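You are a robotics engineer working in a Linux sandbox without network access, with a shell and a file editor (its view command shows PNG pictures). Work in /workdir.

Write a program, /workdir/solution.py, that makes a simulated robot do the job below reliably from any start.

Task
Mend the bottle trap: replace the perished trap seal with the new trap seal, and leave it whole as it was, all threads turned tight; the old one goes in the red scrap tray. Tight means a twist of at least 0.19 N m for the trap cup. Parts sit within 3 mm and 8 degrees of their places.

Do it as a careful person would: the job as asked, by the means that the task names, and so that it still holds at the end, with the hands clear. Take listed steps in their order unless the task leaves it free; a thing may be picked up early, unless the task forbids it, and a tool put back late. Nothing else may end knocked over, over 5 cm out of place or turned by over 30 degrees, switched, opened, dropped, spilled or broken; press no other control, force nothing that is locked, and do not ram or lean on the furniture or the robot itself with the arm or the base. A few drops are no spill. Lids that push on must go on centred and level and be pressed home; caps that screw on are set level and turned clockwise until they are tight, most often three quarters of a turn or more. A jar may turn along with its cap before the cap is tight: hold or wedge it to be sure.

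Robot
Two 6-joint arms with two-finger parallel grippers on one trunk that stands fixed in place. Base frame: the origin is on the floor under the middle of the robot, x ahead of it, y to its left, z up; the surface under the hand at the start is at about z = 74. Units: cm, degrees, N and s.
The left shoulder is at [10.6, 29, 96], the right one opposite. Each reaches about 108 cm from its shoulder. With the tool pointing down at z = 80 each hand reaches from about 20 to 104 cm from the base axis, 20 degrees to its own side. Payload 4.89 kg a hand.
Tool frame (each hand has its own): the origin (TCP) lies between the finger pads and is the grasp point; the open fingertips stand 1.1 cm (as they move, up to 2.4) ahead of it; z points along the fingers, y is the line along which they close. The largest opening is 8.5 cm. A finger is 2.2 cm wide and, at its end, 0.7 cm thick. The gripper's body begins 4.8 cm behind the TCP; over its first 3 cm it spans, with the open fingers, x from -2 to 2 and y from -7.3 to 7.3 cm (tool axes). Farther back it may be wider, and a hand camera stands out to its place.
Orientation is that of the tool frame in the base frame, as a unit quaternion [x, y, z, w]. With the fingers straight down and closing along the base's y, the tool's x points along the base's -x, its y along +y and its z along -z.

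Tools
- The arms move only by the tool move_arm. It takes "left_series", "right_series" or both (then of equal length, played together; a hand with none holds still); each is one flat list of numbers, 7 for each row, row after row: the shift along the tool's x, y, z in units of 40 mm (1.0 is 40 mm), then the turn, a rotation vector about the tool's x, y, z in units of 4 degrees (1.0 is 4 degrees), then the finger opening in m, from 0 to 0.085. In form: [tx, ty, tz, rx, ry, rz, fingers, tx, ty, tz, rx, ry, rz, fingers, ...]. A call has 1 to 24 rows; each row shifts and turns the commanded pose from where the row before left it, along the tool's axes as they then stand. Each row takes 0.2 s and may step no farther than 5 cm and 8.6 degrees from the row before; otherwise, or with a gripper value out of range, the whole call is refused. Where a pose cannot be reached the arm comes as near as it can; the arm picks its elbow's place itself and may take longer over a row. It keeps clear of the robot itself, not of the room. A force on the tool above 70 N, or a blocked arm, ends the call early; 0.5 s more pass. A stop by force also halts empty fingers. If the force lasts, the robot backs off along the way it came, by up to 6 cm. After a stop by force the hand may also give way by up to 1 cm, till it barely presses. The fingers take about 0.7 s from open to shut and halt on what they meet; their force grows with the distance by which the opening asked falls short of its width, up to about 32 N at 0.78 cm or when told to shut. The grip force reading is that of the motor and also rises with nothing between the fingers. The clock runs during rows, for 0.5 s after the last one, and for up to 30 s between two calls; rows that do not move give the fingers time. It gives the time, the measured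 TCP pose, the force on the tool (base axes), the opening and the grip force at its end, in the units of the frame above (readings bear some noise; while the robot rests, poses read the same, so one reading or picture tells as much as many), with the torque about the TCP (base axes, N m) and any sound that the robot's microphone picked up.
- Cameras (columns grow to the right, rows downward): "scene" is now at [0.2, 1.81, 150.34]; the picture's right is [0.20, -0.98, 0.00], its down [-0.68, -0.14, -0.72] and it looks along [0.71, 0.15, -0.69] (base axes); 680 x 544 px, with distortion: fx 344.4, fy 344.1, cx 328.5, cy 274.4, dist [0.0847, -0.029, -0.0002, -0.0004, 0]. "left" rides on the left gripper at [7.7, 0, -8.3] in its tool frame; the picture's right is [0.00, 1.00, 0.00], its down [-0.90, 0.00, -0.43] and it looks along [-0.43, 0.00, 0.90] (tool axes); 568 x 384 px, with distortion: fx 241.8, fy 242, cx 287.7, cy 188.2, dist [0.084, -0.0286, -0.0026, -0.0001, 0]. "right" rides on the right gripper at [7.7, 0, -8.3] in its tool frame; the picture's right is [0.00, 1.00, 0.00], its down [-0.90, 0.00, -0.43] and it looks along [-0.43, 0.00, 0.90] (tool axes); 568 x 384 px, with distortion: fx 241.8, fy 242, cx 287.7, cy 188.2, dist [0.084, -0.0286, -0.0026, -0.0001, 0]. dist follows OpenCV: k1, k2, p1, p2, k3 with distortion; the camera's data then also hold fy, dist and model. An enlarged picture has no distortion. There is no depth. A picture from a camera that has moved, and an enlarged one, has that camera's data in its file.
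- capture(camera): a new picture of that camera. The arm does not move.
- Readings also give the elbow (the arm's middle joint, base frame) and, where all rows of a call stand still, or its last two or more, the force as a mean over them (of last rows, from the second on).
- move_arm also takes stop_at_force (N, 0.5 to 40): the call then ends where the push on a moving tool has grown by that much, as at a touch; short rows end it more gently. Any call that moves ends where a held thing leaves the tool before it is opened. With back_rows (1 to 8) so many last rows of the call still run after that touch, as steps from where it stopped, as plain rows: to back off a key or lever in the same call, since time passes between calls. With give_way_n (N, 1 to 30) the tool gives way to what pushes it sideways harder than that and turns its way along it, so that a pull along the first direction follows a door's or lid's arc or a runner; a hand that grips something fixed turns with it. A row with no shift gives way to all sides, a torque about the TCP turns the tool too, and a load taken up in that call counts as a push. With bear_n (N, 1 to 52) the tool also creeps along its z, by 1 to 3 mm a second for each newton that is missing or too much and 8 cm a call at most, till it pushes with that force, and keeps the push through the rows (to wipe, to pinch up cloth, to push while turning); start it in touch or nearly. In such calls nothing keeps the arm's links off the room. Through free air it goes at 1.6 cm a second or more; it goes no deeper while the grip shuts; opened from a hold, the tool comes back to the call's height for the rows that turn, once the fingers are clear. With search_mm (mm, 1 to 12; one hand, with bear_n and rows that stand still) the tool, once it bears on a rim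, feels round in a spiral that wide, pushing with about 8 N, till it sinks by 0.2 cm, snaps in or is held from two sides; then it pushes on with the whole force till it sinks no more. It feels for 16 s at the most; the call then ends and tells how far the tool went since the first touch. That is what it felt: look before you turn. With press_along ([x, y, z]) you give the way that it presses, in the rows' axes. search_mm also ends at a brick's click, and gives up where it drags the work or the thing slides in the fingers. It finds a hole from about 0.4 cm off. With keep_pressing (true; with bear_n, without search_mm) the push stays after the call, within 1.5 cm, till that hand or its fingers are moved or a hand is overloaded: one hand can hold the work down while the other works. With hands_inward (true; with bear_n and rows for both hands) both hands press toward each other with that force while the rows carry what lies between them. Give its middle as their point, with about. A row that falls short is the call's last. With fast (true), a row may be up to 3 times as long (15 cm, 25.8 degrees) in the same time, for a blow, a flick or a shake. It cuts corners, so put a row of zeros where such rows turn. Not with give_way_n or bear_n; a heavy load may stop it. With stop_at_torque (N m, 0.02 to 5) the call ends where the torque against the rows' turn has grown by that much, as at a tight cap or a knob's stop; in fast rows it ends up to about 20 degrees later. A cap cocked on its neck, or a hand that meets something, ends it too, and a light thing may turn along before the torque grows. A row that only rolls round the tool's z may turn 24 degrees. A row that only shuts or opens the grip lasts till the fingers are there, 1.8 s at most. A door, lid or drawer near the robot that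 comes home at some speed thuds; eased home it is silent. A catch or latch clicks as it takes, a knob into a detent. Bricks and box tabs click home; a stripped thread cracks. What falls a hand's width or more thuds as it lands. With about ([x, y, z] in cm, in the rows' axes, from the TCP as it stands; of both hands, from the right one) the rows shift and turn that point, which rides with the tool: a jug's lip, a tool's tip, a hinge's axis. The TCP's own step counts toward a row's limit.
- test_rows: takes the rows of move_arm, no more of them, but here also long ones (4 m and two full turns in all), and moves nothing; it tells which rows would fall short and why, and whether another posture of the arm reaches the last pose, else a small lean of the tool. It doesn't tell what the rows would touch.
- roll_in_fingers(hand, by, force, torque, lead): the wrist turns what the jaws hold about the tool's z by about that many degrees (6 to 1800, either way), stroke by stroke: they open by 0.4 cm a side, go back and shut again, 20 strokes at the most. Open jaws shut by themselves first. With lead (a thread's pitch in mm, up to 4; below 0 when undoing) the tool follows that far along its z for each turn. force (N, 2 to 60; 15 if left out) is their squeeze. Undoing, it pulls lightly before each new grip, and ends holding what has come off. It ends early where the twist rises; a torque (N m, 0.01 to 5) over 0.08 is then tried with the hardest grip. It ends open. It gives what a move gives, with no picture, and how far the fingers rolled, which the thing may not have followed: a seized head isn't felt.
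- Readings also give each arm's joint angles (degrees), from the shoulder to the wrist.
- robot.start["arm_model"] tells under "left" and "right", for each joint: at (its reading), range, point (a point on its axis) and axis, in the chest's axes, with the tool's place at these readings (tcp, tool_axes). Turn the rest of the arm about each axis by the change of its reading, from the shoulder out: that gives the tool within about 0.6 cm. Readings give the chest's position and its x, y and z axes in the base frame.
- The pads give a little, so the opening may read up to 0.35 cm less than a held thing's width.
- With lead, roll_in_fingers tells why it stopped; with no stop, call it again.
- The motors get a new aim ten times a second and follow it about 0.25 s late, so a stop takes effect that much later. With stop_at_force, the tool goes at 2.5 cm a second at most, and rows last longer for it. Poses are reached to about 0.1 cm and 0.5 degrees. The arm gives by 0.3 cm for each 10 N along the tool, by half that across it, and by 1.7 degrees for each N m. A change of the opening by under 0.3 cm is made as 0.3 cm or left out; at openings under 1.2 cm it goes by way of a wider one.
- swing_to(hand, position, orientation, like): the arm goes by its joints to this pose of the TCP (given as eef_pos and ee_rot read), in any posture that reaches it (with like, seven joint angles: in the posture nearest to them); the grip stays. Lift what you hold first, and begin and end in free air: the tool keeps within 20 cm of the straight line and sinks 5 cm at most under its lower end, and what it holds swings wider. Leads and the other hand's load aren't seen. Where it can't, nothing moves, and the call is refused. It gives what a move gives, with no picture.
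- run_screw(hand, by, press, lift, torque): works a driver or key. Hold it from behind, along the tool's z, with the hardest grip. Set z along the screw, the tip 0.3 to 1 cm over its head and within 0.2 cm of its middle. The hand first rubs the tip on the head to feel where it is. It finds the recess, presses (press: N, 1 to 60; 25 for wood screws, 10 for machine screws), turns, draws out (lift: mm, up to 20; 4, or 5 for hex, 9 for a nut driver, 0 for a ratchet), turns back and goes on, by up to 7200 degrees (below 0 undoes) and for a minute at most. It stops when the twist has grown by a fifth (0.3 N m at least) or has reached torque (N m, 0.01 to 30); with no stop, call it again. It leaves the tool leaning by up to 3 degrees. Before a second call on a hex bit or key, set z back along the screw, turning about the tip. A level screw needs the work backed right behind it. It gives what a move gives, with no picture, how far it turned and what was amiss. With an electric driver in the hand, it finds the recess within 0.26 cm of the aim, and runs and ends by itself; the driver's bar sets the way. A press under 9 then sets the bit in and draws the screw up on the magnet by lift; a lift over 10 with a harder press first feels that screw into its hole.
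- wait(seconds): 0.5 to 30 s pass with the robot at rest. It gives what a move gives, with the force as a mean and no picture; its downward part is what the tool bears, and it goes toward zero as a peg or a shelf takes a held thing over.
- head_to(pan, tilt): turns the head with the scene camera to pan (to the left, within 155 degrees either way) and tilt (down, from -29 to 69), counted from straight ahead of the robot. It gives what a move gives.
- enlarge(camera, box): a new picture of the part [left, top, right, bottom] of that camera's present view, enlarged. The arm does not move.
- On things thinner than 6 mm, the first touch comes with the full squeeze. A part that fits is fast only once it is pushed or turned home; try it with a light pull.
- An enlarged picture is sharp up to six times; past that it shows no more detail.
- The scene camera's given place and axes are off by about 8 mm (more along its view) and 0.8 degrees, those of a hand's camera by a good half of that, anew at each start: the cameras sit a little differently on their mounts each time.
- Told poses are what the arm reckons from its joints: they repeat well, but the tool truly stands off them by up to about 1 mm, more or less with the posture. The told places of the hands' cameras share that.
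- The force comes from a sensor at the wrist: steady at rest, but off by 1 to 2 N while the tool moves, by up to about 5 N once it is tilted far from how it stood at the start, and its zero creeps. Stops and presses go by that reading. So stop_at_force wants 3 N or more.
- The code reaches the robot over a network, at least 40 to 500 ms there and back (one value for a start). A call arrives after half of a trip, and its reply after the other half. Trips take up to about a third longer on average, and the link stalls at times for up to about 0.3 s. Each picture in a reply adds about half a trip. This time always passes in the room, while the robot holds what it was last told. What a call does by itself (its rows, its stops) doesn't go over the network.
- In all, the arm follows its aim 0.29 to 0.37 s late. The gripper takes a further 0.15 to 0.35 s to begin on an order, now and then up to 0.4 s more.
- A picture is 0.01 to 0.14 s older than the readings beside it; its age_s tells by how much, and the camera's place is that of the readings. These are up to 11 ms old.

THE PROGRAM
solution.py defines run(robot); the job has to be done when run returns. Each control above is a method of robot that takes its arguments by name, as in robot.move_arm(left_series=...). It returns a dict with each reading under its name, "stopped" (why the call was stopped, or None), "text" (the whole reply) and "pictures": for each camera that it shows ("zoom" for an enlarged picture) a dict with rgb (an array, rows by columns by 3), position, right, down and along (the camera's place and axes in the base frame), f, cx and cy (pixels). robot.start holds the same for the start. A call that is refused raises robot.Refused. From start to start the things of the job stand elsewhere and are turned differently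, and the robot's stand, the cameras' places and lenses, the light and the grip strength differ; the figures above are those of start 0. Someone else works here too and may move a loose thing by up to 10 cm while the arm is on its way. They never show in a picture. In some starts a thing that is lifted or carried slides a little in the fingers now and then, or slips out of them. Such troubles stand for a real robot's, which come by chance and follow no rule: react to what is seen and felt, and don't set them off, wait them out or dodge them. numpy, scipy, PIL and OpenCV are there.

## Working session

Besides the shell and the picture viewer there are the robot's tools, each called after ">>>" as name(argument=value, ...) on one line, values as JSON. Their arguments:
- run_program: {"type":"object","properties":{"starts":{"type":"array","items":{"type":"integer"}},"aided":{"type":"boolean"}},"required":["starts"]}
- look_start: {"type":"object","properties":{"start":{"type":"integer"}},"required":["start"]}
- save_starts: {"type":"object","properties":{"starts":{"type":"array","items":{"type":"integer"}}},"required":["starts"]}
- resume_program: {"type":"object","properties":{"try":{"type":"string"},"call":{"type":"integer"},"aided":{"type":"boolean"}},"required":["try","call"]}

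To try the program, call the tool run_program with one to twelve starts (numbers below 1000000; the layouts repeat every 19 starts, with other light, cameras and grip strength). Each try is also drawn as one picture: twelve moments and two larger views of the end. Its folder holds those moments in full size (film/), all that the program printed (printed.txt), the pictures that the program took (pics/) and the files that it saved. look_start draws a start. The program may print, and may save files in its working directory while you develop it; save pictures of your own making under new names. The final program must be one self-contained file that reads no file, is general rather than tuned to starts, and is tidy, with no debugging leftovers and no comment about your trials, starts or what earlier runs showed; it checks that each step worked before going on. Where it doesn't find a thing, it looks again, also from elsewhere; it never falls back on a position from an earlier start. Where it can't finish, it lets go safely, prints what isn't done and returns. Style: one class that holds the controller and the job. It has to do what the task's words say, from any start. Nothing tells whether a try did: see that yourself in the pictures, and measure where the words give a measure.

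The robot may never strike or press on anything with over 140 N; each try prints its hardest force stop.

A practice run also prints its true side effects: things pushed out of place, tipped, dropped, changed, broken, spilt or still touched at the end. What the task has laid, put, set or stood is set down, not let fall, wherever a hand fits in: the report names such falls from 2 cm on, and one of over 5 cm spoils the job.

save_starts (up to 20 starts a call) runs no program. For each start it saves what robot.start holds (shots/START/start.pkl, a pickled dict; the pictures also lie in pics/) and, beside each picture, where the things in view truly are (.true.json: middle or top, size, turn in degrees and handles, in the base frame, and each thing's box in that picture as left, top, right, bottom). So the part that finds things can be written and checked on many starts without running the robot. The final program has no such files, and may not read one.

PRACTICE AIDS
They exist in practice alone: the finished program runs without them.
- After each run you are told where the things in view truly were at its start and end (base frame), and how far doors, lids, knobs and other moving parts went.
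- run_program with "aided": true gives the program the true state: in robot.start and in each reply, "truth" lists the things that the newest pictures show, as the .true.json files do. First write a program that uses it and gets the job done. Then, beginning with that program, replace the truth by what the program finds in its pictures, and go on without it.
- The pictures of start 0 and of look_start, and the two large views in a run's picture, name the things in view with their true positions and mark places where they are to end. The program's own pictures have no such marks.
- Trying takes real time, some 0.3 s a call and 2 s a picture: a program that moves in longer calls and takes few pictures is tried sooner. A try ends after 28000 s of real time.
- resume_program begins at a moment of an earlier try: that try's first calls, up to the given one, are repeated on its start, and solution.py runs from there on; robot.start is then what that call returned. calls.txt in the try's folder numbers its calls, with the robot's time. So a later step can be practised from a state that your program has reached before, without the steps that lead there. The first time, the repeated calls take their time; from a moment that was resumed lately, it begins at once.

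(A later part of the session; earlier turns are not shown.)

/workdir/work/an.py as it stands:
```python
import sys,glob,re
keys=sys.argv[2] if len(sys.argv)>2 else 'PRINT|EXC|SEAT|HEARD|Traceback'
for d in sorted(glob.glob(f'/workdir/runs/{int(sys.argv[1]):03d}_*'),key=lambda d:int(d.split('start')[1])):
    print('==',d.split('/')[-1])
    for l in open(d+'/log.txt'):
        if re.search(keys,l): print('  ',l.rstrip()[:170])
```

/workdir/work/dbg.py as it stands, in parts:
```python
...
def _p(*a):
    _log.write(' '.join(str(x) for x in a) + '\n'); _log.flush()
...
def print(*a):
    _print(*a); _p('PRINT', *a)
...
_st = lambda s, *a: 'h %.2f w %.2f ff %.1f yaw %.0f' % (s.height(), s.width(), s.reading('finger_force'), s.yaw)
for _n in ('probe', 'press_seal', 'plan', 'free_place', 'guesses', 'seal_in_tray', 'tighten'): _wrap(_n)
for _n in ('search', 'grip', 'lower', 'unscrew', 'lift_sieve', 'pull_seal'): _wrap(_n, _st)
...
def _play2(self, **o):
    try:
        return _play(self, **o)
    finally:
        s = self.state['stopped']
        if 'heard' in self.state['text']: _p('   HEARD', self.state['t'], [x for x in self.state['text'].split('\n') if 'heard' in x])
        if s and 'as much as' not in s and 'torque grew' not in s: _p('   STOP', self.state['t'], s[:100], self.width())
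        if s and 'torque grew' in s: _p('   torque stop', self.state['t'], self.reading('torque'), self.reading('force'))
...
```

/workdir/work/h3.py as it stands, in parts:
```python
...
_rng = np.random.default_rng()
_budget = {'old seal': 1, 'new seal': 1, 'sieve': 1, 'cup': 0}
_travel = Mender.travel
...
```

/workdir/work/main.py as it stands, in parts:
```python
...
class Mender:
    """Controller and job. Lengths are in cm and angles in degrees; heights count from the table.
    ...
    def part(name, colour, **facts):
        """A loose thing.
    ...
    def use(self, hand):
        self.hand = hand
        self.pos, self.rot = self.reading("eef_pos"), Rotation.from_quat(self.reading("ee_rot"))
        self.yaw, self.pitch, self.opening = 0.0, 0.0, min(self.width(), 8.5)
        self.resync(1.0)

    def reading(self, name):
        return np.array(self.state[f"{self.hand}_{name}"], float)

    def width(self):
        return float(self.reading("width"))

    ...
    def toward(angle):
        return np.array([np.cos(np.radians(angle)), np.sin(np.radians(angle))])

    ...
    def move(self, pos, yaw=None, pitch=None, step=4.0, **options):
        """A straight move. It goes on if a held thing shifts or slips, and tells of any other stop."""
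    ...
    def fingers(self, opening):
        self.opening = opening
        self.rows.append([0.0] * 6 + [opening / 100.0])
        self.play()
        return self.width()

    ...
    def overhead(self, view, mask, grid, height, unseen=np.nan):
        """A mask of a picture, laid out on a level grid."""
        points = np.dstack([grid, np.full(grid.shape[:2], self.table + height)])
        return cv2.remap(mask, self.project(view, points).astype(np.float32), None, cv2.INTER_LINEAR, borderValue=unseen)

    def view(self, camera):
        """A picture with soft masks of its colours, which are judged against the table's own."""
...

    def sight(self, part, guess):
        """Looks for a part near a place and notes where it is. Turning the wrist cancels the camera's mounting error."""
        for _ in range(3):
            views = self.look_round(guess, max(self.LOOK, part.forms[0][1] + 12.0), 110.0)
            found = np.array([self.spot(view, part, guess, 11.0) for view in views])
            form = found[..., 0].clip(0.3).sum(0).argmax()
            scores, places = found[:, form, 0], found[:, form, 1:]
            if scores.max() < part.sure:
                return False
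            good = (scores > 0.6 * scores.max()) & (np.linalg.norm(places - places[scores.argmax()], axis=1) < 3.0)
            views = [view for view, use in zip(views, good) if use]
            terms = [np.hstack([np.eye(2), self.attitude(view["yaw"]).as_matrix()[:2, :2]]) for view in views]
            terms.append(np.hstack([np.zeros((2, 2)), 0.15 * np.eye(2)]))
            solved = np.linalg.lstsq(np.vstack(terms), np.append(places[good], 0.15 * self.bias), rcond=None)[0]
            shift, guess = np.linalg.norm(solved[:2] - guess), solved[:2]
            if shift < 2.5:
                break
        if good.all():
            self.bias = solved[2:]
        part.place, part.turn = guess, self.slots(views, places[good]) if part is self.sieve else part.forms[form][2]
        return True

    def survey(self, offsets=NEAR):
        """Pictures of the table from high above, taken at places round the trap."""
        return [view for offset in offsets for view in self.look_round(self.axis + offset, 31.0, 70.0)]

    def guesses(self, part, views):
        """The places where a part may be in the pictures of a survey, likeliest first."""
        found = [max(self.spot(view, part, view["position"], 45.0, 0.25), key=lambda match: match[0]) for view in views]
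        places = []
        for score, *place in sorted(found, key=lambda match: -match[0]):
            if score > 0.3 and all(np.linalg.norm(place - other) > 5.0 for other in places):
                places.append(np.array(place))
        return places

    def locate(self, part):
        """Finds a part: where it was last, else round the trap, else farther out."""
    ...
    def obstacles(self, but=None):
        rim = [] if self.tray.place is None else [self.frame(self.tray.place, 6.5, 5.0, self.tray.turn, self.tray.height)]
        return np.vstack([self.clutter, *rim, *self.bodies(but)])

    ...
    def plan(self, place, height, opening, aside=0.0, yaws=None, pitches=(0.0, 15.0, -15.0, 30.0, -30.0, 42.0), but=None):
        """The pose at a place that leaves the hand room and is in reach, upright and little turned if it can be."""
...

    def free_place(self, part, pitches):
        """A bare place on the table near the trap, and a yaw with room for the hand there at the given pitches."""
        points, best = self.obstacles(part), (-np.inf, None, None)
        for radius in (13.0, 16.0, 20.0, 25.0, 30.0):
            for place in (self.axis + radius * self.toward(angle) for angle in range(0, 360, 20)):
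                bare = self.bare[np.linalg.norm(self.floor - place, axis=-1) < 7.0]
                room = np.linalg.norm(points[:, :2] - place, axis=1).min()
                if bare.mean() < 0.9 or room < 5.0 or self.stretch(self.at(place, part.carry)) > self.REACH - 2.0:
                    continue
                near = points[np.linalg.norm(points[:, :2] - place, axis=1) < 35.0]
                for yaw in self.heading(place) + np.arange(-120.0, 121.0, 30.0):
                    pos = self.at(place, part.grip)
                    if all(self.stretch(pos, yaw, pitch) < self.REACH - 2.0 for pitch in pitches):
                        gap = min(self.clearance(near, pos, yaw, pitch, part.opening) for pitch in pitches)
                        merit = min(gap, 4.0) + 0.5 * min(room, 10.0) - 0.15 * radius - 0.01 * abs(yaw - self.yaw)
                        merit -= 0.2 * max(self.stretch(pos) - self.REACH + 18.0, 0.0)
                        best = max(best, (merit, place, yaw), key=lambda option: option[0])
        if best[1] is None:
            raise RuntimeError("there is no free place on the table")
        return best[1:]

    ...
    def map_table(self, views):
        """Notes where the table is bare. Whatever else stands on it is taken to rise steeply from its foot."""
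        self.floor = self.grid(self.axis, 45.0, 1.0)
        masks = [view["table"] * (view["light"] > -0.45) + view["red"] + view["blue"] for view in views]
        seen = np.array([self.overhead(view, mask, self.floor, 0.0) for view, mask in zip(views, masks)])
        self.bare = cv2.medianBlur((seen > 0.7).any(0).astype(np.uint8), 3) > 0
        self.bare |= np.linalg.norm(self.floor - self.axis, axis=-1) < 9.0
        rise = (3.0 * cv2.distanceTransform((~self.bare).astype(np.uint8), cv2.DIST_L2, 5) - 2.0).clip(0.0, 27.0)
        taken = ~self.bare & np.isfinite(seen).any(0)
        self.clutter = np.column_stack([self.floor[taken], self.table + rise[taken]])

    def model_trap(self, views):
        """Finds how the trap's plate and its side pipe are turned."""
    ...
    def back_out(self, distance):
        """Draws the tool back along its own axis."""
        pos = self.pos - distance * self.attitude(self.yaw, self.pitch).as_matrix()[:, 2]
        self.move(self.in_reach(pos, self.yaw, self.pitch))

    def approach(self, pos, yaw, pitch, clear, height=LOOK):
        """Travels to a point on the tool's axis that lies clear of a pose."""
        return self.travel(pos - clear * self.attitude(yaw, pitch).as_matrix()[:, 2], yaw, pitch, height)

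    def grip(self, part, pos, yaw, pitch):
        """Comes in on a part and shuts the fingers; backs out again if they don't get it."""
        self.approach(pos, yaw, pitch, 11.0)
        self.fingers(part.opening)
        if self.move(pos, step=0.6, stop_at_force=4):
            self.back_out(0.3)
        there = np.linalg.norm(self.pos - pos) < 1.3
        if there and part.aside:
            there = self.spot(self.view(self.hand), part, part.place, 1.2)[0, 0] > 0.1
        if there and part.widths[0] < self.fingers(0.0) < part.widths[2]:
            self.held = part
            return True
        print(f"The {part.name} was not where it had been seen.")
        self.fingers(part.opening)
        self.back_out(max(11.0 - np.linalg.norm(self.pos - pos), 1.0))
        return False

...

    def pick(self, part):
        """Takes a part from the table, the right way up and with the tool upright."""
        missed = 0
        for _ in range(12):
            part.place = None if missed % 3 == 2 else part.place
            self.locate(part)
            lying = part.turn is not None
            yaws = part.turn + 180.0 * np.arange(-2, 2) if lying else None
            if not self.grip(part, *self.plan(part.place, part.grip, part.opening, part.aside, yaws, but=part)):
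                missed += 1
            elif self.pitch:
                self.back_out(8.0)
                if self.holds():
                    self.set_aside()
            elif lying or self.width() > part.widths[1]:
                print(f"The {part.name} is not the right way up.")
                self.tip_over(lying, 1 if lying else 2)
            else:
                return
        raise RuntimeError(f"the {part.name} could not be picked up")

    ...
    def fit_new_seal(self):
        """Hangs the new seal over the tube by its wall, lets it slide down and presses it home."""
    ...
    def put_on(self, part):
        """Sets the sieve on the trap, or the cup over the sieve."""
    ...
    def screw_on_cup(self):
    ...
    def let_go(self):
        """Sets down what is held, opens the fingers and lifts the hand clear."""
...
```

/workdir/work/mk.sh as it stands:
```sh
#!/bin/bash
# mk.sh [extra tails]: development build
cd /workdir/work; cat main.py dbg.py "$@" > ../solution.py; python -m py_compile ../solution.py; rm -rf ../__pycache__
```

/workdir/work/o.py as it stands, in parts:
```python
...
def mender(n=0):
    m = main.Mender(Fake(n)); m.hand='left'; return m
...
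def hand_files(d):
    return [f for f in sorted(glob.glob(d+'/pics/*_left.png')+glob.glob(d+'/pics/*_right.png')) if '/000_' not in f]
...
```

View /workdir/runs/049_start135/film.png

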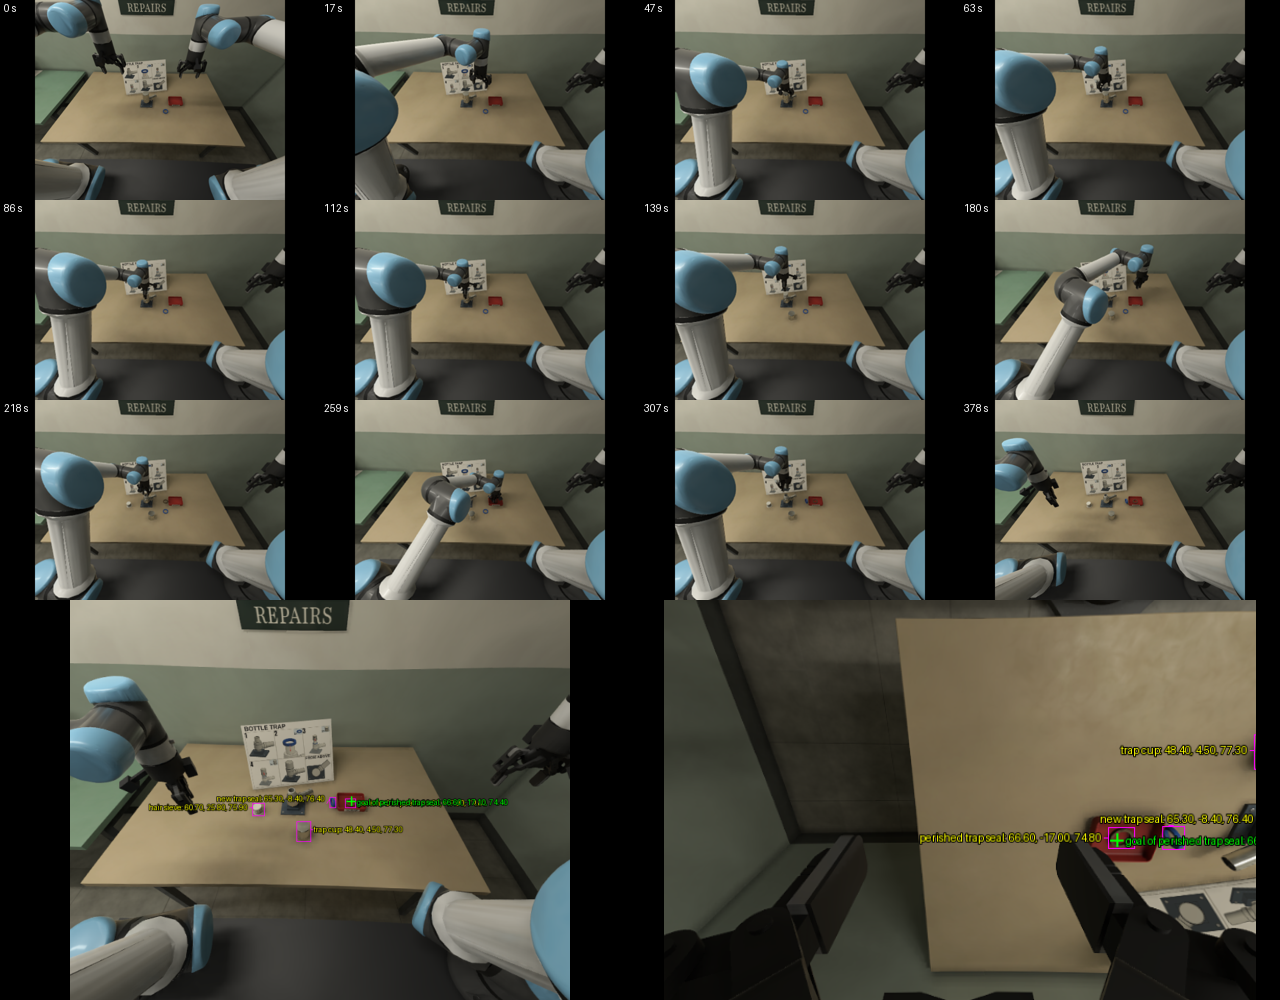

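```bash
cd /workdir/work; python - <<'EOF'
s=open('main.py').read()
def rep(a,b):
    global s
    assert s.count(a)==1,(s.count(a),a)
    s=s.replace(a,b)
rep('''    def sight(self, part, guess):
''','''    def on_edge(self, views, seal, centre):
        """The place and the turn of a seal that stands or leans on its edge, if one does."""
        grid, best = self.grid(centre, 11.0, 0.25), (0.6, None)
        for turn, lean in ((turn, lean) for turn in range(0, 360, 15) for lean in (0.0, 30.0)):
            up, out = self.toward(lean)
            rim = [(2.03 * (c * self.toward(turn) + s * out * self.toward(turn + 90.0)), up * (2.35 + 2.03 * s))
                   for c, s in map(self.toward, range(0, 360, 30))]
            score = np.mean([self.overhead(view, view[seal.colour], grid + shift, h, 0.0) for view in views for shift, h in rim], 0)
            best = max(best, (score.max(), (grid.reshape(-1, 2)[score.argmax()], turn)), key=lambda option: option[0])
        return best[1]

    def sight(self, part, guess):
''')
rep('''            if scores.max() < part.sure:
                return False
            good = (scores > 0.6 * scores.max()) & (np.linalg.norm(places - places[scores.argmax()], axis=1) < 3.0)
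''','''            standing = part.colour in ("blue", "dark") and scores.min() < part.sure and self.on_edge(views, part, guess)
            if standing:
                part.place, part.turn = standing
                return True
            if scores.max() < part.sure:
                return False
            good = (scores > 0.6 * scores.max()) & (np.linalg.norm(places - places[scores.argmax()], axis=1) < 3.0)
''')
rep('''            if score > 0.3 and all(np.linalg.norm(place - other) > 5.0 for other in places):
''','''            if score > 0.25 and self.bareness(place, 12.0) > 0.3 and all(np.linalg.norm(place - other) > 5.0 for other in places):
''')
rep('''                bare = self.bare[np.linalg.norm(self.floor - place, axis=-1) < 7.0]
                room = np.linalg.norm(points[:, :2] - place, axis=1).min()
                if bare.mean() < 0.9 or room''','''                room = np.linalg.norm(points[:, :2] - place, axis=1).min()
                if self.bareness(place, 7.0) < 0.9 or room''')
rep('''    def free_place(self, part, pitches):
''','''    def bareness(self, place, radius):
        """The share of bare table round a place."""
        return self.bare[np.linalg.norm(self.floor - place, axis=-1) < radius].sum() / (np.pi * radius ** 2)

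    def free_place(self, part, pitches):
''')
rep("self.floor = self.grid(self.axis, 45.0, 1.0)","self.floor = self.grid(self.axis, 55.0, 1.0)")
rep('''    def grip(self, part, pos, yaw, pitch):
        """Comes in on a part and shuts the fingers; backs out again if they don't get it."""
''','''    def grip(self, part, pos, yaw, pitch, look):
        """Comes in on a part, takes a last look if asked to, and shuts the fingers; backs out if they don't get it."""
''')
rep("        if there and part.aside:\n","        if there and look:\n")
rep('''            if not self.grip(part, *self.plan(part.place, part.grip, part.opening, part.aside, yaws, but=part)):
                missed += 1
''','''            pose = self.plan(part.place, part.grip, part.opening, part.aside, yaws, but=part)
            if not self.grip(part, *pose, look=part is self.new_seal and not missed):
                missed += 1
''')
rep('''            lying = part.turn is not None
''','''            lying = part.turn is not None
            if lying and part.aside:
                print(f"The {part.name} stands on its edge.")
                self.topple(part)
                continue
''')
rep('''    def pick(self, part):
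''','''    def topple(self, seal):
        """Tips a standing seal over, toward the side with more room."""
        points = self.obstacles(seal)[:, :2] - seal.place
        way = max((self.toward(seal.turn + side) for side in (90.0, -90.0)), key=lambda way: np.linalg.norm(points - 4.0 * way, axis=1).min())
        pos, yaw, pitch = self.plan(seal.place - 3.0 * way, 5.4, 0.0, but=seal)
        self.approach(pos, yaw, pitch, 11.0)
        self.fingers(0.0)
        if not self.move(pos, step=0.6, stop_at_force=4):
            self.move(pos + np.append(5.5 * way, 0.0), step=0.6, stop_at_force=4)
        self.back_out(11.0)

    def pick(self, part):
''')
open('main.py','w').write(s)
s=open('dbg.py').read()
s=s.replace("for _n in ('probe',","for _n in ('on_edge', 'probe',")
s=s.replace("s[:100], self.width())","s[:100], self.width(), 'at', self.reading('eef_pos') - [*self.axis, self.table])")
open('dbg.py','w').write(s)
EOF
python - <<'EOF'
from o import *
import time
m=mender(); m.table=74
fs=hand_files('../runs/049_start135'); view(m,fs[0])
vs=[view(m,f) for f in fs[-21:]]
for i in (0,6): 
    t=time.time(); print([v['file'][-12:] for v in vs[i:i+3]], m.on_edge(vs[i:i+3], m.new_seal, np.array([65.8,-9.7])), time.time()-t)
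print('old', m.on_edge(vs[6:9], m.old_seal, np.array([65.8,-9.7])))
EOF
awk '$2>300 && $2<312' ../runs/049_start135/calls.txt | tr '\n' ' '; grep find_trap ../runs/049_start135/log.txt
```

```text
['207_left.png', '209_left.png', '211_left.png'] None 0.8080935478210449
['222_left.png', '224_left.png', '227_left.png'] (array([65.3 , -8.45]), 30) 0.8221309185028076
old (array([ 67.3 , -16.45]), 120)
160 303.3 s move_arm 161 305.7 s move_arm 162 307.1 s move_arm 163 309.1 s move_arm 164 310.2 s move_arm 165 310.3 s capture   58.0 find_trap -> None left axis [63.56 10.02] table 74.03 clutter 1631 pipe [ 6.6  -9.42] tray [ 66.37 -17.19] seal [54.62 -7.06]
```

```bash
cd /workdir/work; cat > t_edge.py <<'EOF'
from o import *
import time
def sc(m, views, seal, centre, w=0.0):
    grid=m.grid(centre,11.0,0.25); best=[(-1,),(-1,)]
    for turn in range(0,360,15):
        for lean in (0.,30.):
            up,out=m.toward(lean)
            rim=[(2.03*(c*m.toward(turn)+s*out*m.toward(turn+90.)),up*(2.35+2.03*s)) for c,s in map(m.toward,range(0,360,30))]
            a=np.array([[m.overhead(v,v[seal.colour],grid+sh,h,0.) for sh,h in rim] for v in views])
            for k,s in enumerate((a.mean((0,1)), a.mean(1).min(0))):
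                best[k]=max(best[k],(round(float(s.max()),2),tuple(grid.reshape(-1,2)[s.argmax()]),turn,lean))
    return [(b[0],np.round(b[1],1),b[2],b[3]) for b in best]
m=mender(); m.table=74
fs=hand_files('../runs/049_start135'); view(m,fs[0])
vs=[view(m,f) for f in fs[-21:]]
print('standing',sc(m,vs[6:9],m.new_seal,(65.8,-9.7)))
print('old flat in tray',sc(m,vs[6:9],m.old_seal,(65.8,-9.7)))
m=mender(); fs=hand_files('../runs/049_start128'); view(m,fs[0])
vs=[view(m,f'../runs/049_start128/pics/{n}_left.png') for n in (176,178,181)]
print('old flat in tray',sc(m,vs,m.old_seal,(71.5,-7)))
vs=[view(m,f'../runs/049_start128/pics/{n}_left.png') for n in (199,201,203)]
print('new flat',sc(m,vs,m.new_seal,(82,15)),'old none',sc(m,vs,m.old_seal,(82,15)))
m=mender(); fs=hand_files('../runs/049_start127'); view(m,fs[0])
vs=[view(m,f'../runs/049_start127/pics/{n}_right.png') for n in (190,192,194)]
print('old flat on table',sc(m,vs,m.old_seal,(74.5,-4.6)))
EOF
python t_edge.py
```

```text
standing [(0.87, array([65.3, -8.4]), 210, 0.0), (0.79, array([65.3, -8.4]), 210, 0.0)]
old flat in tray [(0.72, array([ 67.3, -16.4]), 120, 30.0), (0.66, array([ 66.3, -17.4]), 345, 30.0)]
old flat in tray [(0.92, array([73.5, -1.5]), 180, 0.0), (0.8, array([73.5, -1.5]), 180, 0.0)]
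new flat [(0.68, array([82.5, 14.8]), 240, 30.0), (0.57, array([82.5, 14.2]), 300, 30.0)] old none [(0.41, array([74. , 14.5]), 270, 30.0), (0.37, array([72.2, 17.5]), 330, 0.0)]
old flat on table [(0.57, array([74.2,  5.4]), 165, 30.0), (0.53, array([74.2,  5.4]), 165, 30.0)]
```

```bash
cd /workdir/work; python - <<'EOF'
s=open('main.py').read()
def rep(a,b):
    global s
    assert s.count(a)==1,(s.count(a),a)
    s=s.replace(a,b)
rep('''grid, best = self.grid(centre, 11.0, 0.25), (0.6, None)''','''grid, best = self.grid(centre, 11.0, 0.25), (0.63, None)''')
rep('''score = np.mean([self.overhead(view, view[seal.colour], grid + shift, h, 0.0) for view in views for shift, h in rim], 0)
''','''seen = [[self.overhead(view, view[seal.colour], grid + shift, h, 0.5) for shift, h in rim] for view in views]
            score = np.mean(seen, 1).min(0)
''')
rep('''standing = part.colour in ("blue", "dark") and scores''','''standing = part is self.new_seal and scores''')
rep('''            if lying and part.aside:
                print(f"The {part.name} stands on its edge.")
''','''            if lying and part is self.new_seal:
                print("The new seal stands on its edge.")
''')
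open('main.py','w').write(s)
EOF
cat > h2.py <<'EOF'


def run(robot):
    m = Mender(robot)
    m.shoulder = lambda hand: np.array([-0.02, 0.01, 96.0]) + np.array([10.6, 29, 0])
    m.table, m.axis, m.top = 74.03, np.array([63.56, 10.02]), 11.8
    m.use('left')
    try:
        views = m.survey(); m.map_table(views); m.model_trap(views)
        m.cup.place = np.array([48.4, 4.5]); m.new_seal.place = np.array([64.4, 8.4]); m.sieve.place = np.array([60.7, 25.8])
        m.locate(m.tray)
        m.fit_new_seal(); m.put_on(m.sieve); m.screw_on_cup(); m.let_go()
    except Exception:
        _p(_tb.format_exc())
EOF
./mk.sh h2.py
```

```text
(no output)
```

>>> resume_program(try="049_start135", call=162, aided=true)

```text
start 135: the program ran to its end; ended at 671 s after 219 calls; force stops 0; side effects: none; picture: runs/053_start135/film.png
truly, at the start (base frame, cm): new trap seal middle [55.0, -7.4, 74.4], turned -87.0 degrees; trap cup middle [63.5, 10.0, 84.7], turned -90.0 degrees; red scrap tray top [66.5, -17.0, 74.4], turned -90.0 degrees; scrap tray middle [66.5, -17.0, 75.2], turned -90.0 degrees
truly, at the end (base frame, cm): trap cup middle [63.5, 10.0, 84.8], turned -68.0 degrees; perished trap seal middle [66.6, -17.0, 74.8], turned -66.0 degrees; red scrap tray top [66.6, -17.1, 74.4], turned -91.0 degrees; leaflet middle [87.9, 12.5, 87.3], turned -79.0 degrees; scrap tray middle [66.6, -17.1, 75.2], turned -91.0 degrees
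The new seal stands on its edge.
```

```bash
cd /workdir; grep -v "spot" runs/053_start135/log.txt | cut -c1-150
```

```text
 341.0 guesses scrap tray views -> ([ 66.35 -17.56]) 
 350.5 sight scrap tray [ 66.35 -17.56] -> True [ 66.76 -17.16] 90 bias [0.23 0.19]
   ERR scrap tray [ 0.16 -0.06] z 74.4 tilt None
 359.8 on_edge views new seal [64.4  8.4] -> None 
 359.8 sight new seal [64.4  8.4] -> False [64.4  8.4] None bias [0.23 0.19]
 377.8 guesses new seal views -> ([65.72 -9.81]) 
 386.9 on_edge views new seal [65.72 -9.81] -> ([65.47 -8.31] 30) 
 386.9 sight new seal [65.72 -9.81] -> True [65.47 -8.31] 30 bias [0.23 0.19]
   ERR new seal [0.17 0.09] z 76.4 tilt 90
PRINT The new seal stands on its edge.
 386.9 plan [ 66.97 -10.91] 5.40 0.00 -> ([ 66.97 -10.91  79.43] 80.80 0.00) 
 416.6 sight new seal [65.47 -8.31] -> True [64.19 -5.91] None bias [0.34 0.2 ]
   ERR new seal [ 0.09 -0.01] z 74.4 tilt 0
 416.6 plan [64.19 -5.91] 2.88 3.00 1.83 None -> ([62.37 -5.71 76.91] 83.92 0.00) 
 427.8 grip new seal [62.37 -5.71 76.91] 83.92 0.00 -> True h 2.83 w 0.99 ff 27.5 yaw 84
   STOP 437.7 stopped in row 1 (left hand): it sank and bears again, or is held from two sides; the commanded pose 0.99 at [-1.69  0.16 14.25]
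 437.7 search -> None h 14.25 w 0.99 ff 27.8 yaw 81
   empty 3.69 0.0
 448.3 press_seal -> 0.00 
   SEAT new seal [ 0.04 -0.02  9.2 ] tilt 0
 457.1 sight sieve [60.7 25.8] -> True [60.78 26.02] None bias [0.45 0.18]
   ERR sieve [0.08 0.22] z 75.9 tilt 0
 457.1 plan [60.78 26.02] 2.90 7.00 0.00 None -> ([60.78 26.02 76.93] -123.07 0.00) 
 469.1 grip sieve [60.78 26.02 76.93] -123.07 0.00 -> True h 2.88 w 3.87 ff 27.8 yaw -123
   STOP 489.3 stopped in row 1 (left hand): it sank and bears again, or is held from two sides; the commanded pose 3.87 at [ 0.05  0.22 12.46]
 489.3 search -> None h 12.46 w 3.87 ff 27.7 yaw -122
 499.0 probe -> 13.49 
   SEAT sieve [-0.06  0.08 11.5 ] tilt 0
 507.7 sight cup [48.4  4.5] -> True [48.52  4.57] None bias [0.23 0.19]
   ERR cup [0.12 0.07] z 77.3 tilt 0
 507.7 plan [48.52  4.57] 4.20 8.50 0.00 None -> ([48.52  4.57 78.23] 89.36 0.00) 
 518.8 grip cup [48.52  4.57 78.23] 89.36 0.00 -> True h 4.23 w 5.36 ff 27.3 yaw 89
 538.1 probe -> 14.95 
 668.5 probe -> 14.04 
 668.5 tighten -> True 
   SEAT cup [-0.06 -0.02 10.8 ] tilt 0
   TWIST 0.31
```

```bash
cd /workdir/work; sed -i "s/'cup': 0}/'cup': 1}/" h3.py; ./mk.sh h3.py
```

```text
(no output)
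```

>>> run_program(starts=[136,137,138,139,140,141,142,143,144,145,146,147], aided=true)

```text
start 136: the program ran to its end; ended at 1002 s after 423 calls; force stops 0; side effects: hk seal old was dropped, not set down; picture: runs/054_start136/film.png
truly, at the start (base frame, cm): new trap seal middle [78.6, -13.8, 74.4], turned 85.0 degrees; trap cup middle [78.5, 0.0, 84.7], turned -90.0 degrees; red scrap tray top [81.5, -27.0, 74.4], turned -90.0 degrees; scrap tray middle [81.5, -27.0, 75.2], turned -90.0 degrees
truly, at the end (base frame, cm): new trap seal middle [78.5, 0.1, 83.2], turned 48.0 degrees; trap cup middle [78.5, 0.0, 84.8], turned 148.0 degrees; perished trap seal middle [81.5, -27.0, 74.8], turned 16.0 degrees; red scrap tray top [81.6, -27.1, 74.4], turned -90.0 degrees; scrap tray middle [81.6, -27.1, 75.2], turned -90.0 degrees; leaflet middle [113.6, 1.1, 87.3], turned -79.0 degrees
The cup slipped from the fingers.
The sieve slipped from the fingers.
The old seal slipped from the fingers.
The old seal is not in the tray yet.
The new seal slipped from the fingers.
The new seal has to be set on again.
The new seal has to be set on again.
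The sieve is not the right way up.
The trap is mended.

start 137: the program ran to its end; ended at 983 s after 572 calls; force stops 0; side effects: none; picture: runs/054_start137/film.png
truly, at the start (base frame, cm): new trap seal middle [75.2, -0.1, 74.4], turned 176.0 degrees; trap cup middle [73.5, 15.0, 84.7], turned -90.0 degrees; red scrap tray top [64.7, -5.8, 74.4], turned -86.0 degrees; scrap tray middle [64.7, -5.8, 75.2], turned -86.0 degrees
truly, at the end (base frame, cm): trap cup middle [73.5, 15.0, 84.8], turned -55.0 degrees; perished trap seal middle [64.6, -5.9, 74.8], turned 105.0 degrees; red scrap tray top [64.7, -5.8, 74.4], turned -86.0 degrees; scrap tray middle [64.7, -5.8, 75.2], turned -86.0 degrees; leaflet middle [105.5, 7.6, 87.3], turned -105.0 degrees
The old seal slipped from the fingers.
The old seal is not in the tray yet.
The new seal slipped from the fingers.
The new seal slipped from the fingers.
The new seal stands on its edge.
The new seal slipped from the fingers.
The new seal slipped from the fingers.
The sieve slipped from the fingers.
The sieve is not the right way up.
The sieve slipped from the fingers.
The cup slipped from the fingers.
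The trap is mended.

start 138: the program ran to its end; ended at 440 s after 256 calls; force stops 0; side effects: hk seal new on the floor; picture: runs/054_start138/film.png
truly, at the start (base frame, cm): new trap seal middle [72.7, -1.3, 74.4], turned 137.0 degrees; trap cup middle [63.5, 10.0, 84.7], turned -90.0 degrees; red scrap tray top [66.5, -17.0, 74.4], turned -90.0 degrees; scrap tray middle [66.5, -17.0, 75.2], turned -90.0 degrees; leaflet middle [93.5, 18.0, 87.3], turned -94.0 degrees
truly, at the end (base frame, cm): new trap seal middle [102.4, -105.0, 2.4], turned 33.0 degrees; hair sieve middle [66.4, 25.7, 75.9], turned -66.0 degrees; trap cup middle [48.5, 4.5, 77.3], turned 144.0 degrees; perished trap seal middle [66.3, -17.0, 74.8], turned 102.0 degrees; red scrap tray top [66.5, -17.0, 74.4], turned -90.0 degrees
The cup slipped from the fingers.
The sieve slipped from the fingers.
The old seal slipped from the fingers.
The old seal is not in the tray yet.
The new seal slipped from the fingers.
Stopped: the new seal is not to be seen. Not done: fit the new seal, put the sieve back, screw the cup on tight.

start 139: the program ran to its end; ended at 447 s after 232 calls; force stops 0; side effects: hk seal new on the floor; hk seal old was dropped, not set down; picture: runs/054_start139/film.png
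truly, at the start (base frame, cm): new trap seal middle [62.8, 3.8, 74.4], turned -92.0 degrees; trap cup middle [73.5, 10.0, 84.7], turned -90.0 degrees; red scrap tray top [76.5, -17.0, 74.4], turned -90.0 degrees; scrap tray middle [76.5, -17.0, 75.2], turned -90.0 degrees
truly, at the end (base frame, cm): new trap seal middle [38.2, 52.5, 2.4], turned -95.0 degrees; hair sieve middle [74.5, 25.5, 75.9], turned -74.0 degrees; trap cup middle [58.4, 15.7, 77.3], turned -58.0 degrees; perished trap seal middle [76.8, -17.1, 74.8], turned -30.0 degrees; red scrap tray top [76.4, -16.4, 74.4], turned -90.0 degrees
The sieve slipped from the fingers.
The old seal slipped from the fingers.
The old seal is not in the tray yet.
The new seal slipped from the fingers.
Stopped: the new seal is not to be seen. Not done: fit the new seal, put the sieve back, screw the cup on tight.

start 140: the program ran to its end; ended at 646 s after 371 calls; force stops 0; side effects: hk seal old was dropped, not set down; picture: runs/054_start140/film.png
truly, at the start (base frame, cm): new trap seal middle [48.5, -1.4, 74.4], turned 109.0 degrees; trap cup middle [58.5, 0.0, 84.7], turned -90.0 degrees; red scrap tray top [61.5, -27.0, 74.4], turned -90.0 degrees; scrap tray middle [61.5, -27.0, 75.2], turned -90.0 degrees
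truly, at the end (base frame, cm): new trap seal middle [58.4, 0.0, 83.2], turned 121.0 degrees; trap cup middle [58.5, 0.0, 84.8], turned -70.0 degrees; perished trap seal middle [61.4, -27.0, 74.8], turned -36.0 degrees; red scrap tray top [61.5, -27.1, 74.4], turned -90.0 degrees; leaflet middle [81.4, -13.5, 87.3], turned -96.0 degrees; scrap tray middle [61.5, -27.1, 75.2], turned -90.0 degrees
The old seal slipped from the fingers.
The old seal is not in the tray yet.
The new seal slipped from the fingers.
The new seal was not where it had been seen.
The cup slipped from the fingers.
The trap is mended.

start 141: the program ran to its end; ended at 420 s after 235 calls; force stops 0; side effects: hk seal old on the floor; hk seal old was dropped, not set down; picture: runs/054_start141/film.png
truly, at the start (base frame, cm): new trap seal middle [59.8, 26.9, 74.4], turned -28.0 degrees; trap cup middle [63.5, 15.0, 84.7], turned -90.0 degrees; red scrap tray top [66.5, -12.0, 74.4], turned -90.0 degrees; scrap tray middle [66.5, -12.0, 75.2], turned -90.0 degrees
truly, at the end (base frame, cm): new trap seal middle [59.8, 26.9, 74.4], turned -28.0 degrees; hair sieve middle [71.5, 28.8, 75.9], turned -92.0 degrees; trap cup middle [48.5, 9.5, 77.3], turned 149.0 degrees; perished trap seal middle [42.0, 31.8, 0.4], turned -106.0 degrees; red scrap tray top [66.5, -12.0, 74.4], turned -90.0 degrees; scrap tray middle [66.5, -12.0, 75.2], turned -90.0 degrees; leaflet middle [96.9, 27.0, 87.3], turned -92.0 degrees
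The cup slipped from the fingers.
The sieve slipped from the fingers.
The old seal slipped from the fingers.
The old seal is not in the tray yet.
Stopped: the old seal is not to be seen. Not done: put the old seal in the scrap tray, fit the new seal, put the sieve back, screw the cup on tight.

start 142: the program ran to its end; ended at 581 s after 324 calls; force stops 0; side effects: hk seal old was dropped, not set down; picture: runs/054_start142/film.png
truly, at the start (base frame, cm): new trap seal middle [87.3, 23.6, 74.4], turned 39.0 degrees; trap cup middle [78.5, 20.0, 84.7], turned -90.0 degrees; red scrap tray top [84.2, 5.7, 74.4], turned 41.0 degrees
truly, at the end (base frame, cm): trap cup middle [78.5, 20.0, 84.8], turned -57.0 degrees; perished trap seal middle [84.4, 5.6, 74.8], turned -149.0 degrees; red scrap tray top [84.3, 5.7, 74.4], turned 41.0 degrees; scrap tray middle [84.3, 5.7, 75.2], turned 41.0 degrees; leaflet middle [107.7, 17.9, 87.3], turned -101.0 degrees
The sieve slipped from the fingers.
The old seal slipped from the fingers.
The old seal is not in the tray yet.
The new seal slipped from the fingers.
The trap is mended.

start 143: the program ran to its end; ended at 812 s after 376 calls; force stops 0; side effects: hk seal old was dropped, not set down; picture: runs/054_start143/film.png
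truly, at the start (base frame, cm): new trap seal middle [52.9, -8.2, 74.4], turned -108.0 degrees; trap cup middle [58.5, 5.0, 84.7], turned -90.0 degrees; red scrap tray top [61.5, -22.0, 74.4], turned -90.0 degrees; scrap tray middle [61.5, -22.0, 75.2], turned -90.0 degrees; leaflet middle [78.9, 13.1, 87.3], turned -99.0 degrees
truly, at the end (base frame, cm): new trap seal middle [58.5, 5.0, 83.2], turned 165.0 degrees; trap cup middle [58.5, 5.0, 84.8], turned 146.0 degrees; perished trap seal middle [61.5, -22.0, 74.8], turned -104.0 degrees; red scrap tray top [61.5, -22.0, 74.4], turned -90.0 degrees; leaflet middle [78.9, 13.1, 87.3], turned -99.0 degrees; scrap tray middle [61.5, -22.0, 75.2], turned -90.0 degrees
The cup slipped from the fingers.
The old seal slipped from the fingers.
The old seal is not in the tray yet.
The new seal slipped from the fingers.
The sieve slipped from the fingers.
The sieve has to be set on again.
The trap is mended.

start 144: the program ran to its end; ended at 682 s after 366 calls; force stops 0; side effects: none; picture: runs/054_start144/film.png
truly, at the start (base frame, cm): new trap seal middle [55.6, -12.9, 74.4], turned 86.0 degrees; trap cup middle [63.5, 0.0, 84.7], turned -90.0 degrees; red scrap tray top [66.5, -27.0, 74.4], turned -90.0 degrees; scrap tray middle [66.5, -27.0, 75.2], turned -90.0 degrees; leaflet middle [84.4, -2.9, 87.3], turned -90.0 degrees
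truly, at the end (base frame, cm): new trap seal middle [63.5, 0.0, 83.2], turned -35.0 degrees; trap cup middle [63.5, 0.0, 84.8], turned -78.0 degrees; perished trap seal middle [66.5, -27.0, 74.8], turned 74.0 degrees; red scrap tray top [66.5, -27.0, 74.4], turned -90.0 degrees; leaflet middle [84.4, -2.9, 87.3], turned -90.0 degrees; scrap tray middle [66.5, -27.0, 75.2], turned -90.0 degrees
The old seal slipped from the fingers.
The old seal is not in the tray yet.
The old seal slipped from the fingers.
The old seal is not in the tray yet.
The new seal slipped from the fingers.
The new seal stands on its edge.
The trap is mended.

start 145: the program ran to its end; ended at 464 s after 234 calls; force stops 0; side effects: hk seal old was dropped, not set down; picture: runs/054_start145/film.png
truly, at the start (base frame, cm): new trap seal middle [84.2, 4.2, 74.4], turned -89.0 degrees; trap cup middle [73.5, 5.0, 84.7], turned -90.0 degrees; red scrap tray top [76.5, -22.0, 74.4], turned -90.0 degrees; scrap tray middle [76.5, -22.0, 75.2], turned -90.0 degrees
truly, at the end (base frame, cm): new trap seal middle [83.2, 7.8, 74.4], turned 85.0 degrees; hair sieve middle [65.4, -8.8, 75.9], turned -91.0 degrees; trap cup middle [61.3, 1.8, 77.3], turned -67.0 degrees; perished trap seal middle [76.7, -22.1, 74.8], turned 50.0 degrees; red scrap tray top [76.5, -22.1, 74.4], turned -90.0 degrees; leaflet middle [106.7, 10.4, 87.3], turned -90.0 degrees; scrap tray middle [76.5, -22.1, 75.2], turned -90.0 degrees
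The cup slipped from the fingers.
The sieve slipped from the fingers.
The old seal slipped from the fingers.
The old seal is not in the tray yet.
The old seal was not where it had been seen.
The new seal slipped from the fingers.
Stopped: the arm did not get where it was sent (out of reach). Not done: fit the new seal, put the sieve back, screw the cup on tight.

start 146: the program ran to its end; ended at 773 s after 360 calls; force stops 0; side effects: hk seal old was dropped, not set down; picture: runs/054_start146/film.png
truly, at the start (base frame, cm): new trap seal middle [63.3, -6.3, 74.4], turned 149.0 degrees; trap cup middle [73.5, 5.0, 84.7], turned -90.0 degrees; red scrap tray top [76.5, -22.0, 74.4], turned -90.0 degrees; scrap tray middle [76.5, -22.0, 75.2], turned -90.0 degrees
truly, at the end (base frame, cm): new trap seal middle [73.5, 5.0, 83.2], turned 151.0 degrees; trap cup middle [73.5, 5.0, 84.8], turned 140.0 degrees; perished trap seal middle [76.6, -21.9, 74.8], turned -79.0 degrees; red scrap tray top [76.6, -21.9, 74.4], turned -90.0 degrees; leaflet middle [99.9, -1.1, 87.3], turned -77.0 degrees; scrap tray middle [76.6, -21.9, 75.2], turned -90.0 degrees
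The cup slipped from the fingers.
The old seal slipped from the fingers.
The old seal is not in the tray yet.
The new seal was not where it had been seen.
The new seal slipped from the fingers.
The trap is mended.

start 147: the program ran to its end; ended at 869 s after 451 calls; force stops 0; side effects: hk seal old was dropped, not set down; picture: runs/054_start147/film.png
truly, at the start (base frame, cm): new trap seal middle [82.8, 14.3, 74.4], turned 136.0 degrees; trap cup middle [68.5, 20.0, 84.7], turned -90.0 degrees; red scrap tray top [71.5, -7.0, 74.4], turned -90.0 degrees; scrap tray middle [71.5, -7.0, 75.2], turned -90.0 degrees
truly, at the end (base frame, cm): trap cup middle [68.5, 20.0, 84.8], turned -102.0 degrees; perished trap seal middle [71.6, -7.0, 74.8], turned -87.0 degrees; red scrap tray top [71.6, -7.0, 74.4], turned -90.0 degrees; leaflet middle [100.7, 17.6, 87.3], turned -94.0 degrees; scrap tray middle [71.6, -7.0, 75.2], turned -90.0 degrees
The old seal slipped from the fingers.
The old seal is not in the tray yet.
The new seal slipped from the fingers.
The sieve slipped from the fingers.
The cup slipped from the fingers.
The cup is not the right way up.
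The cup is not the right way up.
The trap is mended.
```

```bash
cd /workdir; python work/an.py 54 'DROP|STOP.*(limit|blocked)|TWIST' | sed 's/  */ /g' | awk '/==/{printf "\n%s", $2; next} /DROP at/{sub(/DROP at/,""); printf "%s;", $0; next} /DROP/{$1="";$2=""; printf "%s", $0; next} {printf "%s", $0}' | cut -c1-260; echo; for s in 145; do echo == $s; awk '/DROP.*new/{f=1} f{print}' runs/054_start$s/log.txt | grep -v "spot" | cut -c1-170; done; echo == 136;  awk '/DROP.*new/{f=1} f{print} /SEAT new/{exit}' runs/054_start136/log.txt | grep -v "spot\|plan\|empty" | cut -c1-130 | sed 's/stopped in row//; s/; the commanded.*//'
```

```text
054_start136  cup 2  [ 0.01 -0.01 11.7 ] tilt 0;  sieve 7  [-16.09 2.59 2.1 ] tilt 96;  old seal 7  [ 2.71 -24.41 0.8 ] tilt 0;  new seal 12  [-0.19 -0.01 11.4 ] tilt 27; TWIST 0.27
054_start137  old seal 3  new seal 6  [ 13.93 -22.5 0.4 ] tilt 0;  sieve 7  [-0.77 17.9 2.1 ] tilt 96;  cup 5  [-16.57 0.2 3.3 ] tilt 0; TWIST 0.31
054_start138  cup 3  [-0.02 -0.03 11.7 ] tilt 0;  sieve 10  [ 2.88 15.67 1.9 ] tilt 0;  old seal 1  new seal 9  [ 37.78 -114.93 -71.2 ] tilt 105;
054_start139  sieve 9  [ 0.99 15.46 1.9 ] tilt 0;  old seal 8  [ 3.89 -28.04 0.8 ] tilt 0;  new seal 7  [-35.31 42.46 -71.6 ] tilt 90;
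054_start140  old seal 10  [ 2.91 -27.09 0.8 ] tilt 0;  new seal 5  [-9.79 14.21 0.4 ] tilt 0;  cup 1  [ -8.19 -13.89 3.3 ] tilt 0; TWIST 0.34
054_start141  cup 1  [-0.02 -0.03 11.7 ] tilt 0;  sieve 2  [-0.02 -0.03 11.5 ] tilt 0;  old seal 3  [-21.52 16.77 -73.6 ] tilt 0;
054_start142  sieve 9  [-4.44 15.15 1.9 ] tilt 0;  old seal 10  [ 5.36 -13.85 0.8 ] tilt 0;  new seal 8  [14.36 -3.05 0.4 ] tilt 180; TWIST 0.33
054_start143  cup 2  [-0.04 -0.03 11.7 ] tilt 0;  old seal 5  [ 2.86 -23.33 0.8 ] tilt 0;  new seal 10  [ 4.36 -18.23 0.4 ] tilt 180;  sieve 15  [ 0.66 -0.03 12.6 ] tilt 22; TWIST 0.33
054_start144  old seal 10  [ 2.21 -16.1 0.4 ] tilt 180;  new seal 6  [ 5.91 -19.6 2. ] tilt 49; TWIST 0.33
054_start145  cup 7  [-12.22 -3.2 3.3 ] tilt 0;  sieve 3  [-0.02 0. 11.5 ] tilt 0;  old seal 7  [ 2.38 -26.4 0.8 ] tilt 180;  new seal 8  [9.68 2.8 0.4 ] tilt 0;
054_start146  cup 3  [-0.02 -0.03 11.7 ] tilt 0;  old seal 6  [ 3.18 -27.63 0.8 ] tilt 0;  new seal 5  [-17.72 -14.33 0.4 ] tilt 0; TWIST 0.34
054_start147  old seal 9  [ 3.08 -27.51 0.8 ] tilt 0;  new seal 11  [11.08 -1.11 0.4 ] tilt 180;  sieve 5  [ 2.18 15.79 1.9 ] tilt 0;  cup 12  [-27.52 0.59 2.8 ] tilt 92; TWIST 0.33

== 145
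   DROP 397.0 new seal 8
   DROP at [9.68 2.8  0.4 ] tilt 0
PRINT The new seal slipped from the fingers.
   empty 3.67 0.0
 414.4 press_seal -> None 
 423.9 on_edge views new seal [71.69  4.8 ] -> None 
 423.9 sight new seal [71.69  4.8 ] -> False [71.69  4.8 ] None bias [ 0.21 -0.03]
 444.8 guesses new seal views -> ([83.46  7.28]) 
 455.0 sight new seal [83.46  7.28] -> True [83.41  7.79] None bias [ 0.19 -0.04]
   ERR new seal [ 0.21 -0.01] z 74.4 tilt 0
 455.0 plan [83.41  7.79] 2.88 3.00 1.83 None -> ([85.19  7.23 76.92] -95.56 -15.00) 
EXC in grip
PRINT Stopped: the arm did not get where it was sent (out of reach). Not done: fit the new seal, put the sieve back, screw the cup on tight.
== 136
   DROP 483.3 new seal 12
   DROP at [-0.19 -0.01 11.4 ] tilt 27
PRINT The new seal slipped from the fingers.
 501.5 press_seal -> 1.39 
 513.0 press_seal 5.41 -> 2.64 
PRINT The new seal has to be set on again.
 528.6 pull_seal new seal 0.00 -> None h 16.44 w 3.60 ff 2.5 yaw 21
 528.6 free_place new seal (0.00) -> ([ 70.49 -13.84] -17.31) 
 536.3 lower [ 70.49 -13.84  76.92] -17.31 0.00 -> True h 2.30 w 3.60 ff 1.6 yaw -17
 553.0 sight new seal [ 70.49 -13.84] -> True [ 70.69 -13.96] None bias [-0.35  0.14]
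   ERR new seal [-0.01 -0.06] z 74.4 tilt 0
 566.6 grip new seal [ 69.07 -14.81  76.92] 117.56 0.00 -> True h 2.87 w 1.04 ff 25.7 yaw 118
   STOP 578.0  1 (right hand): it sank and bears again, or is held from two sides
 578.0 search -> None h 14.25 w 1.04 ff 25.8 yaw 116
 589.7 press_seal -> 2.46 
 601.1 press_seal 4.93 -> 2.71 
PRINT The new seal has to be set on again.
 619.1 pull_seal new seal 90.00 -> None h 16.46 w 3.60 ff 2.4 yaw 111
 619.1 free_place new seal (0.00) -> ([ 70.49 -13.84] 102.69) 
 626.2 lower [ 70.49 -13.84  76.92] 102.69 0.00 -> True h 2.30 w 3.60 ff 2.3 yaw 103
 641.0 sight new seal [ 70.49 -13.84] -> True [ 70.45 -13.6 ] None bias [-0.41  0.18]
   ERR new seal [ 0.05 -0.  ] z 74.4 tilt 0
 654.4 grip new seal [ 72.28 -13.67  76.92] -92.11 0.00 -> True h 2.87 w 1.00 ff 25.7 yaw -92
   STOP 665.4  1 (right hand): it sank and bears again, or is held from two sides
 665.4 search -> None h 14.23 w 1.00 ff 25.4 yaw -91
 678.0 press_seal -> -0.01 
   SEAT new seal [0.01 0.09 9.2 ] tilt 0
```

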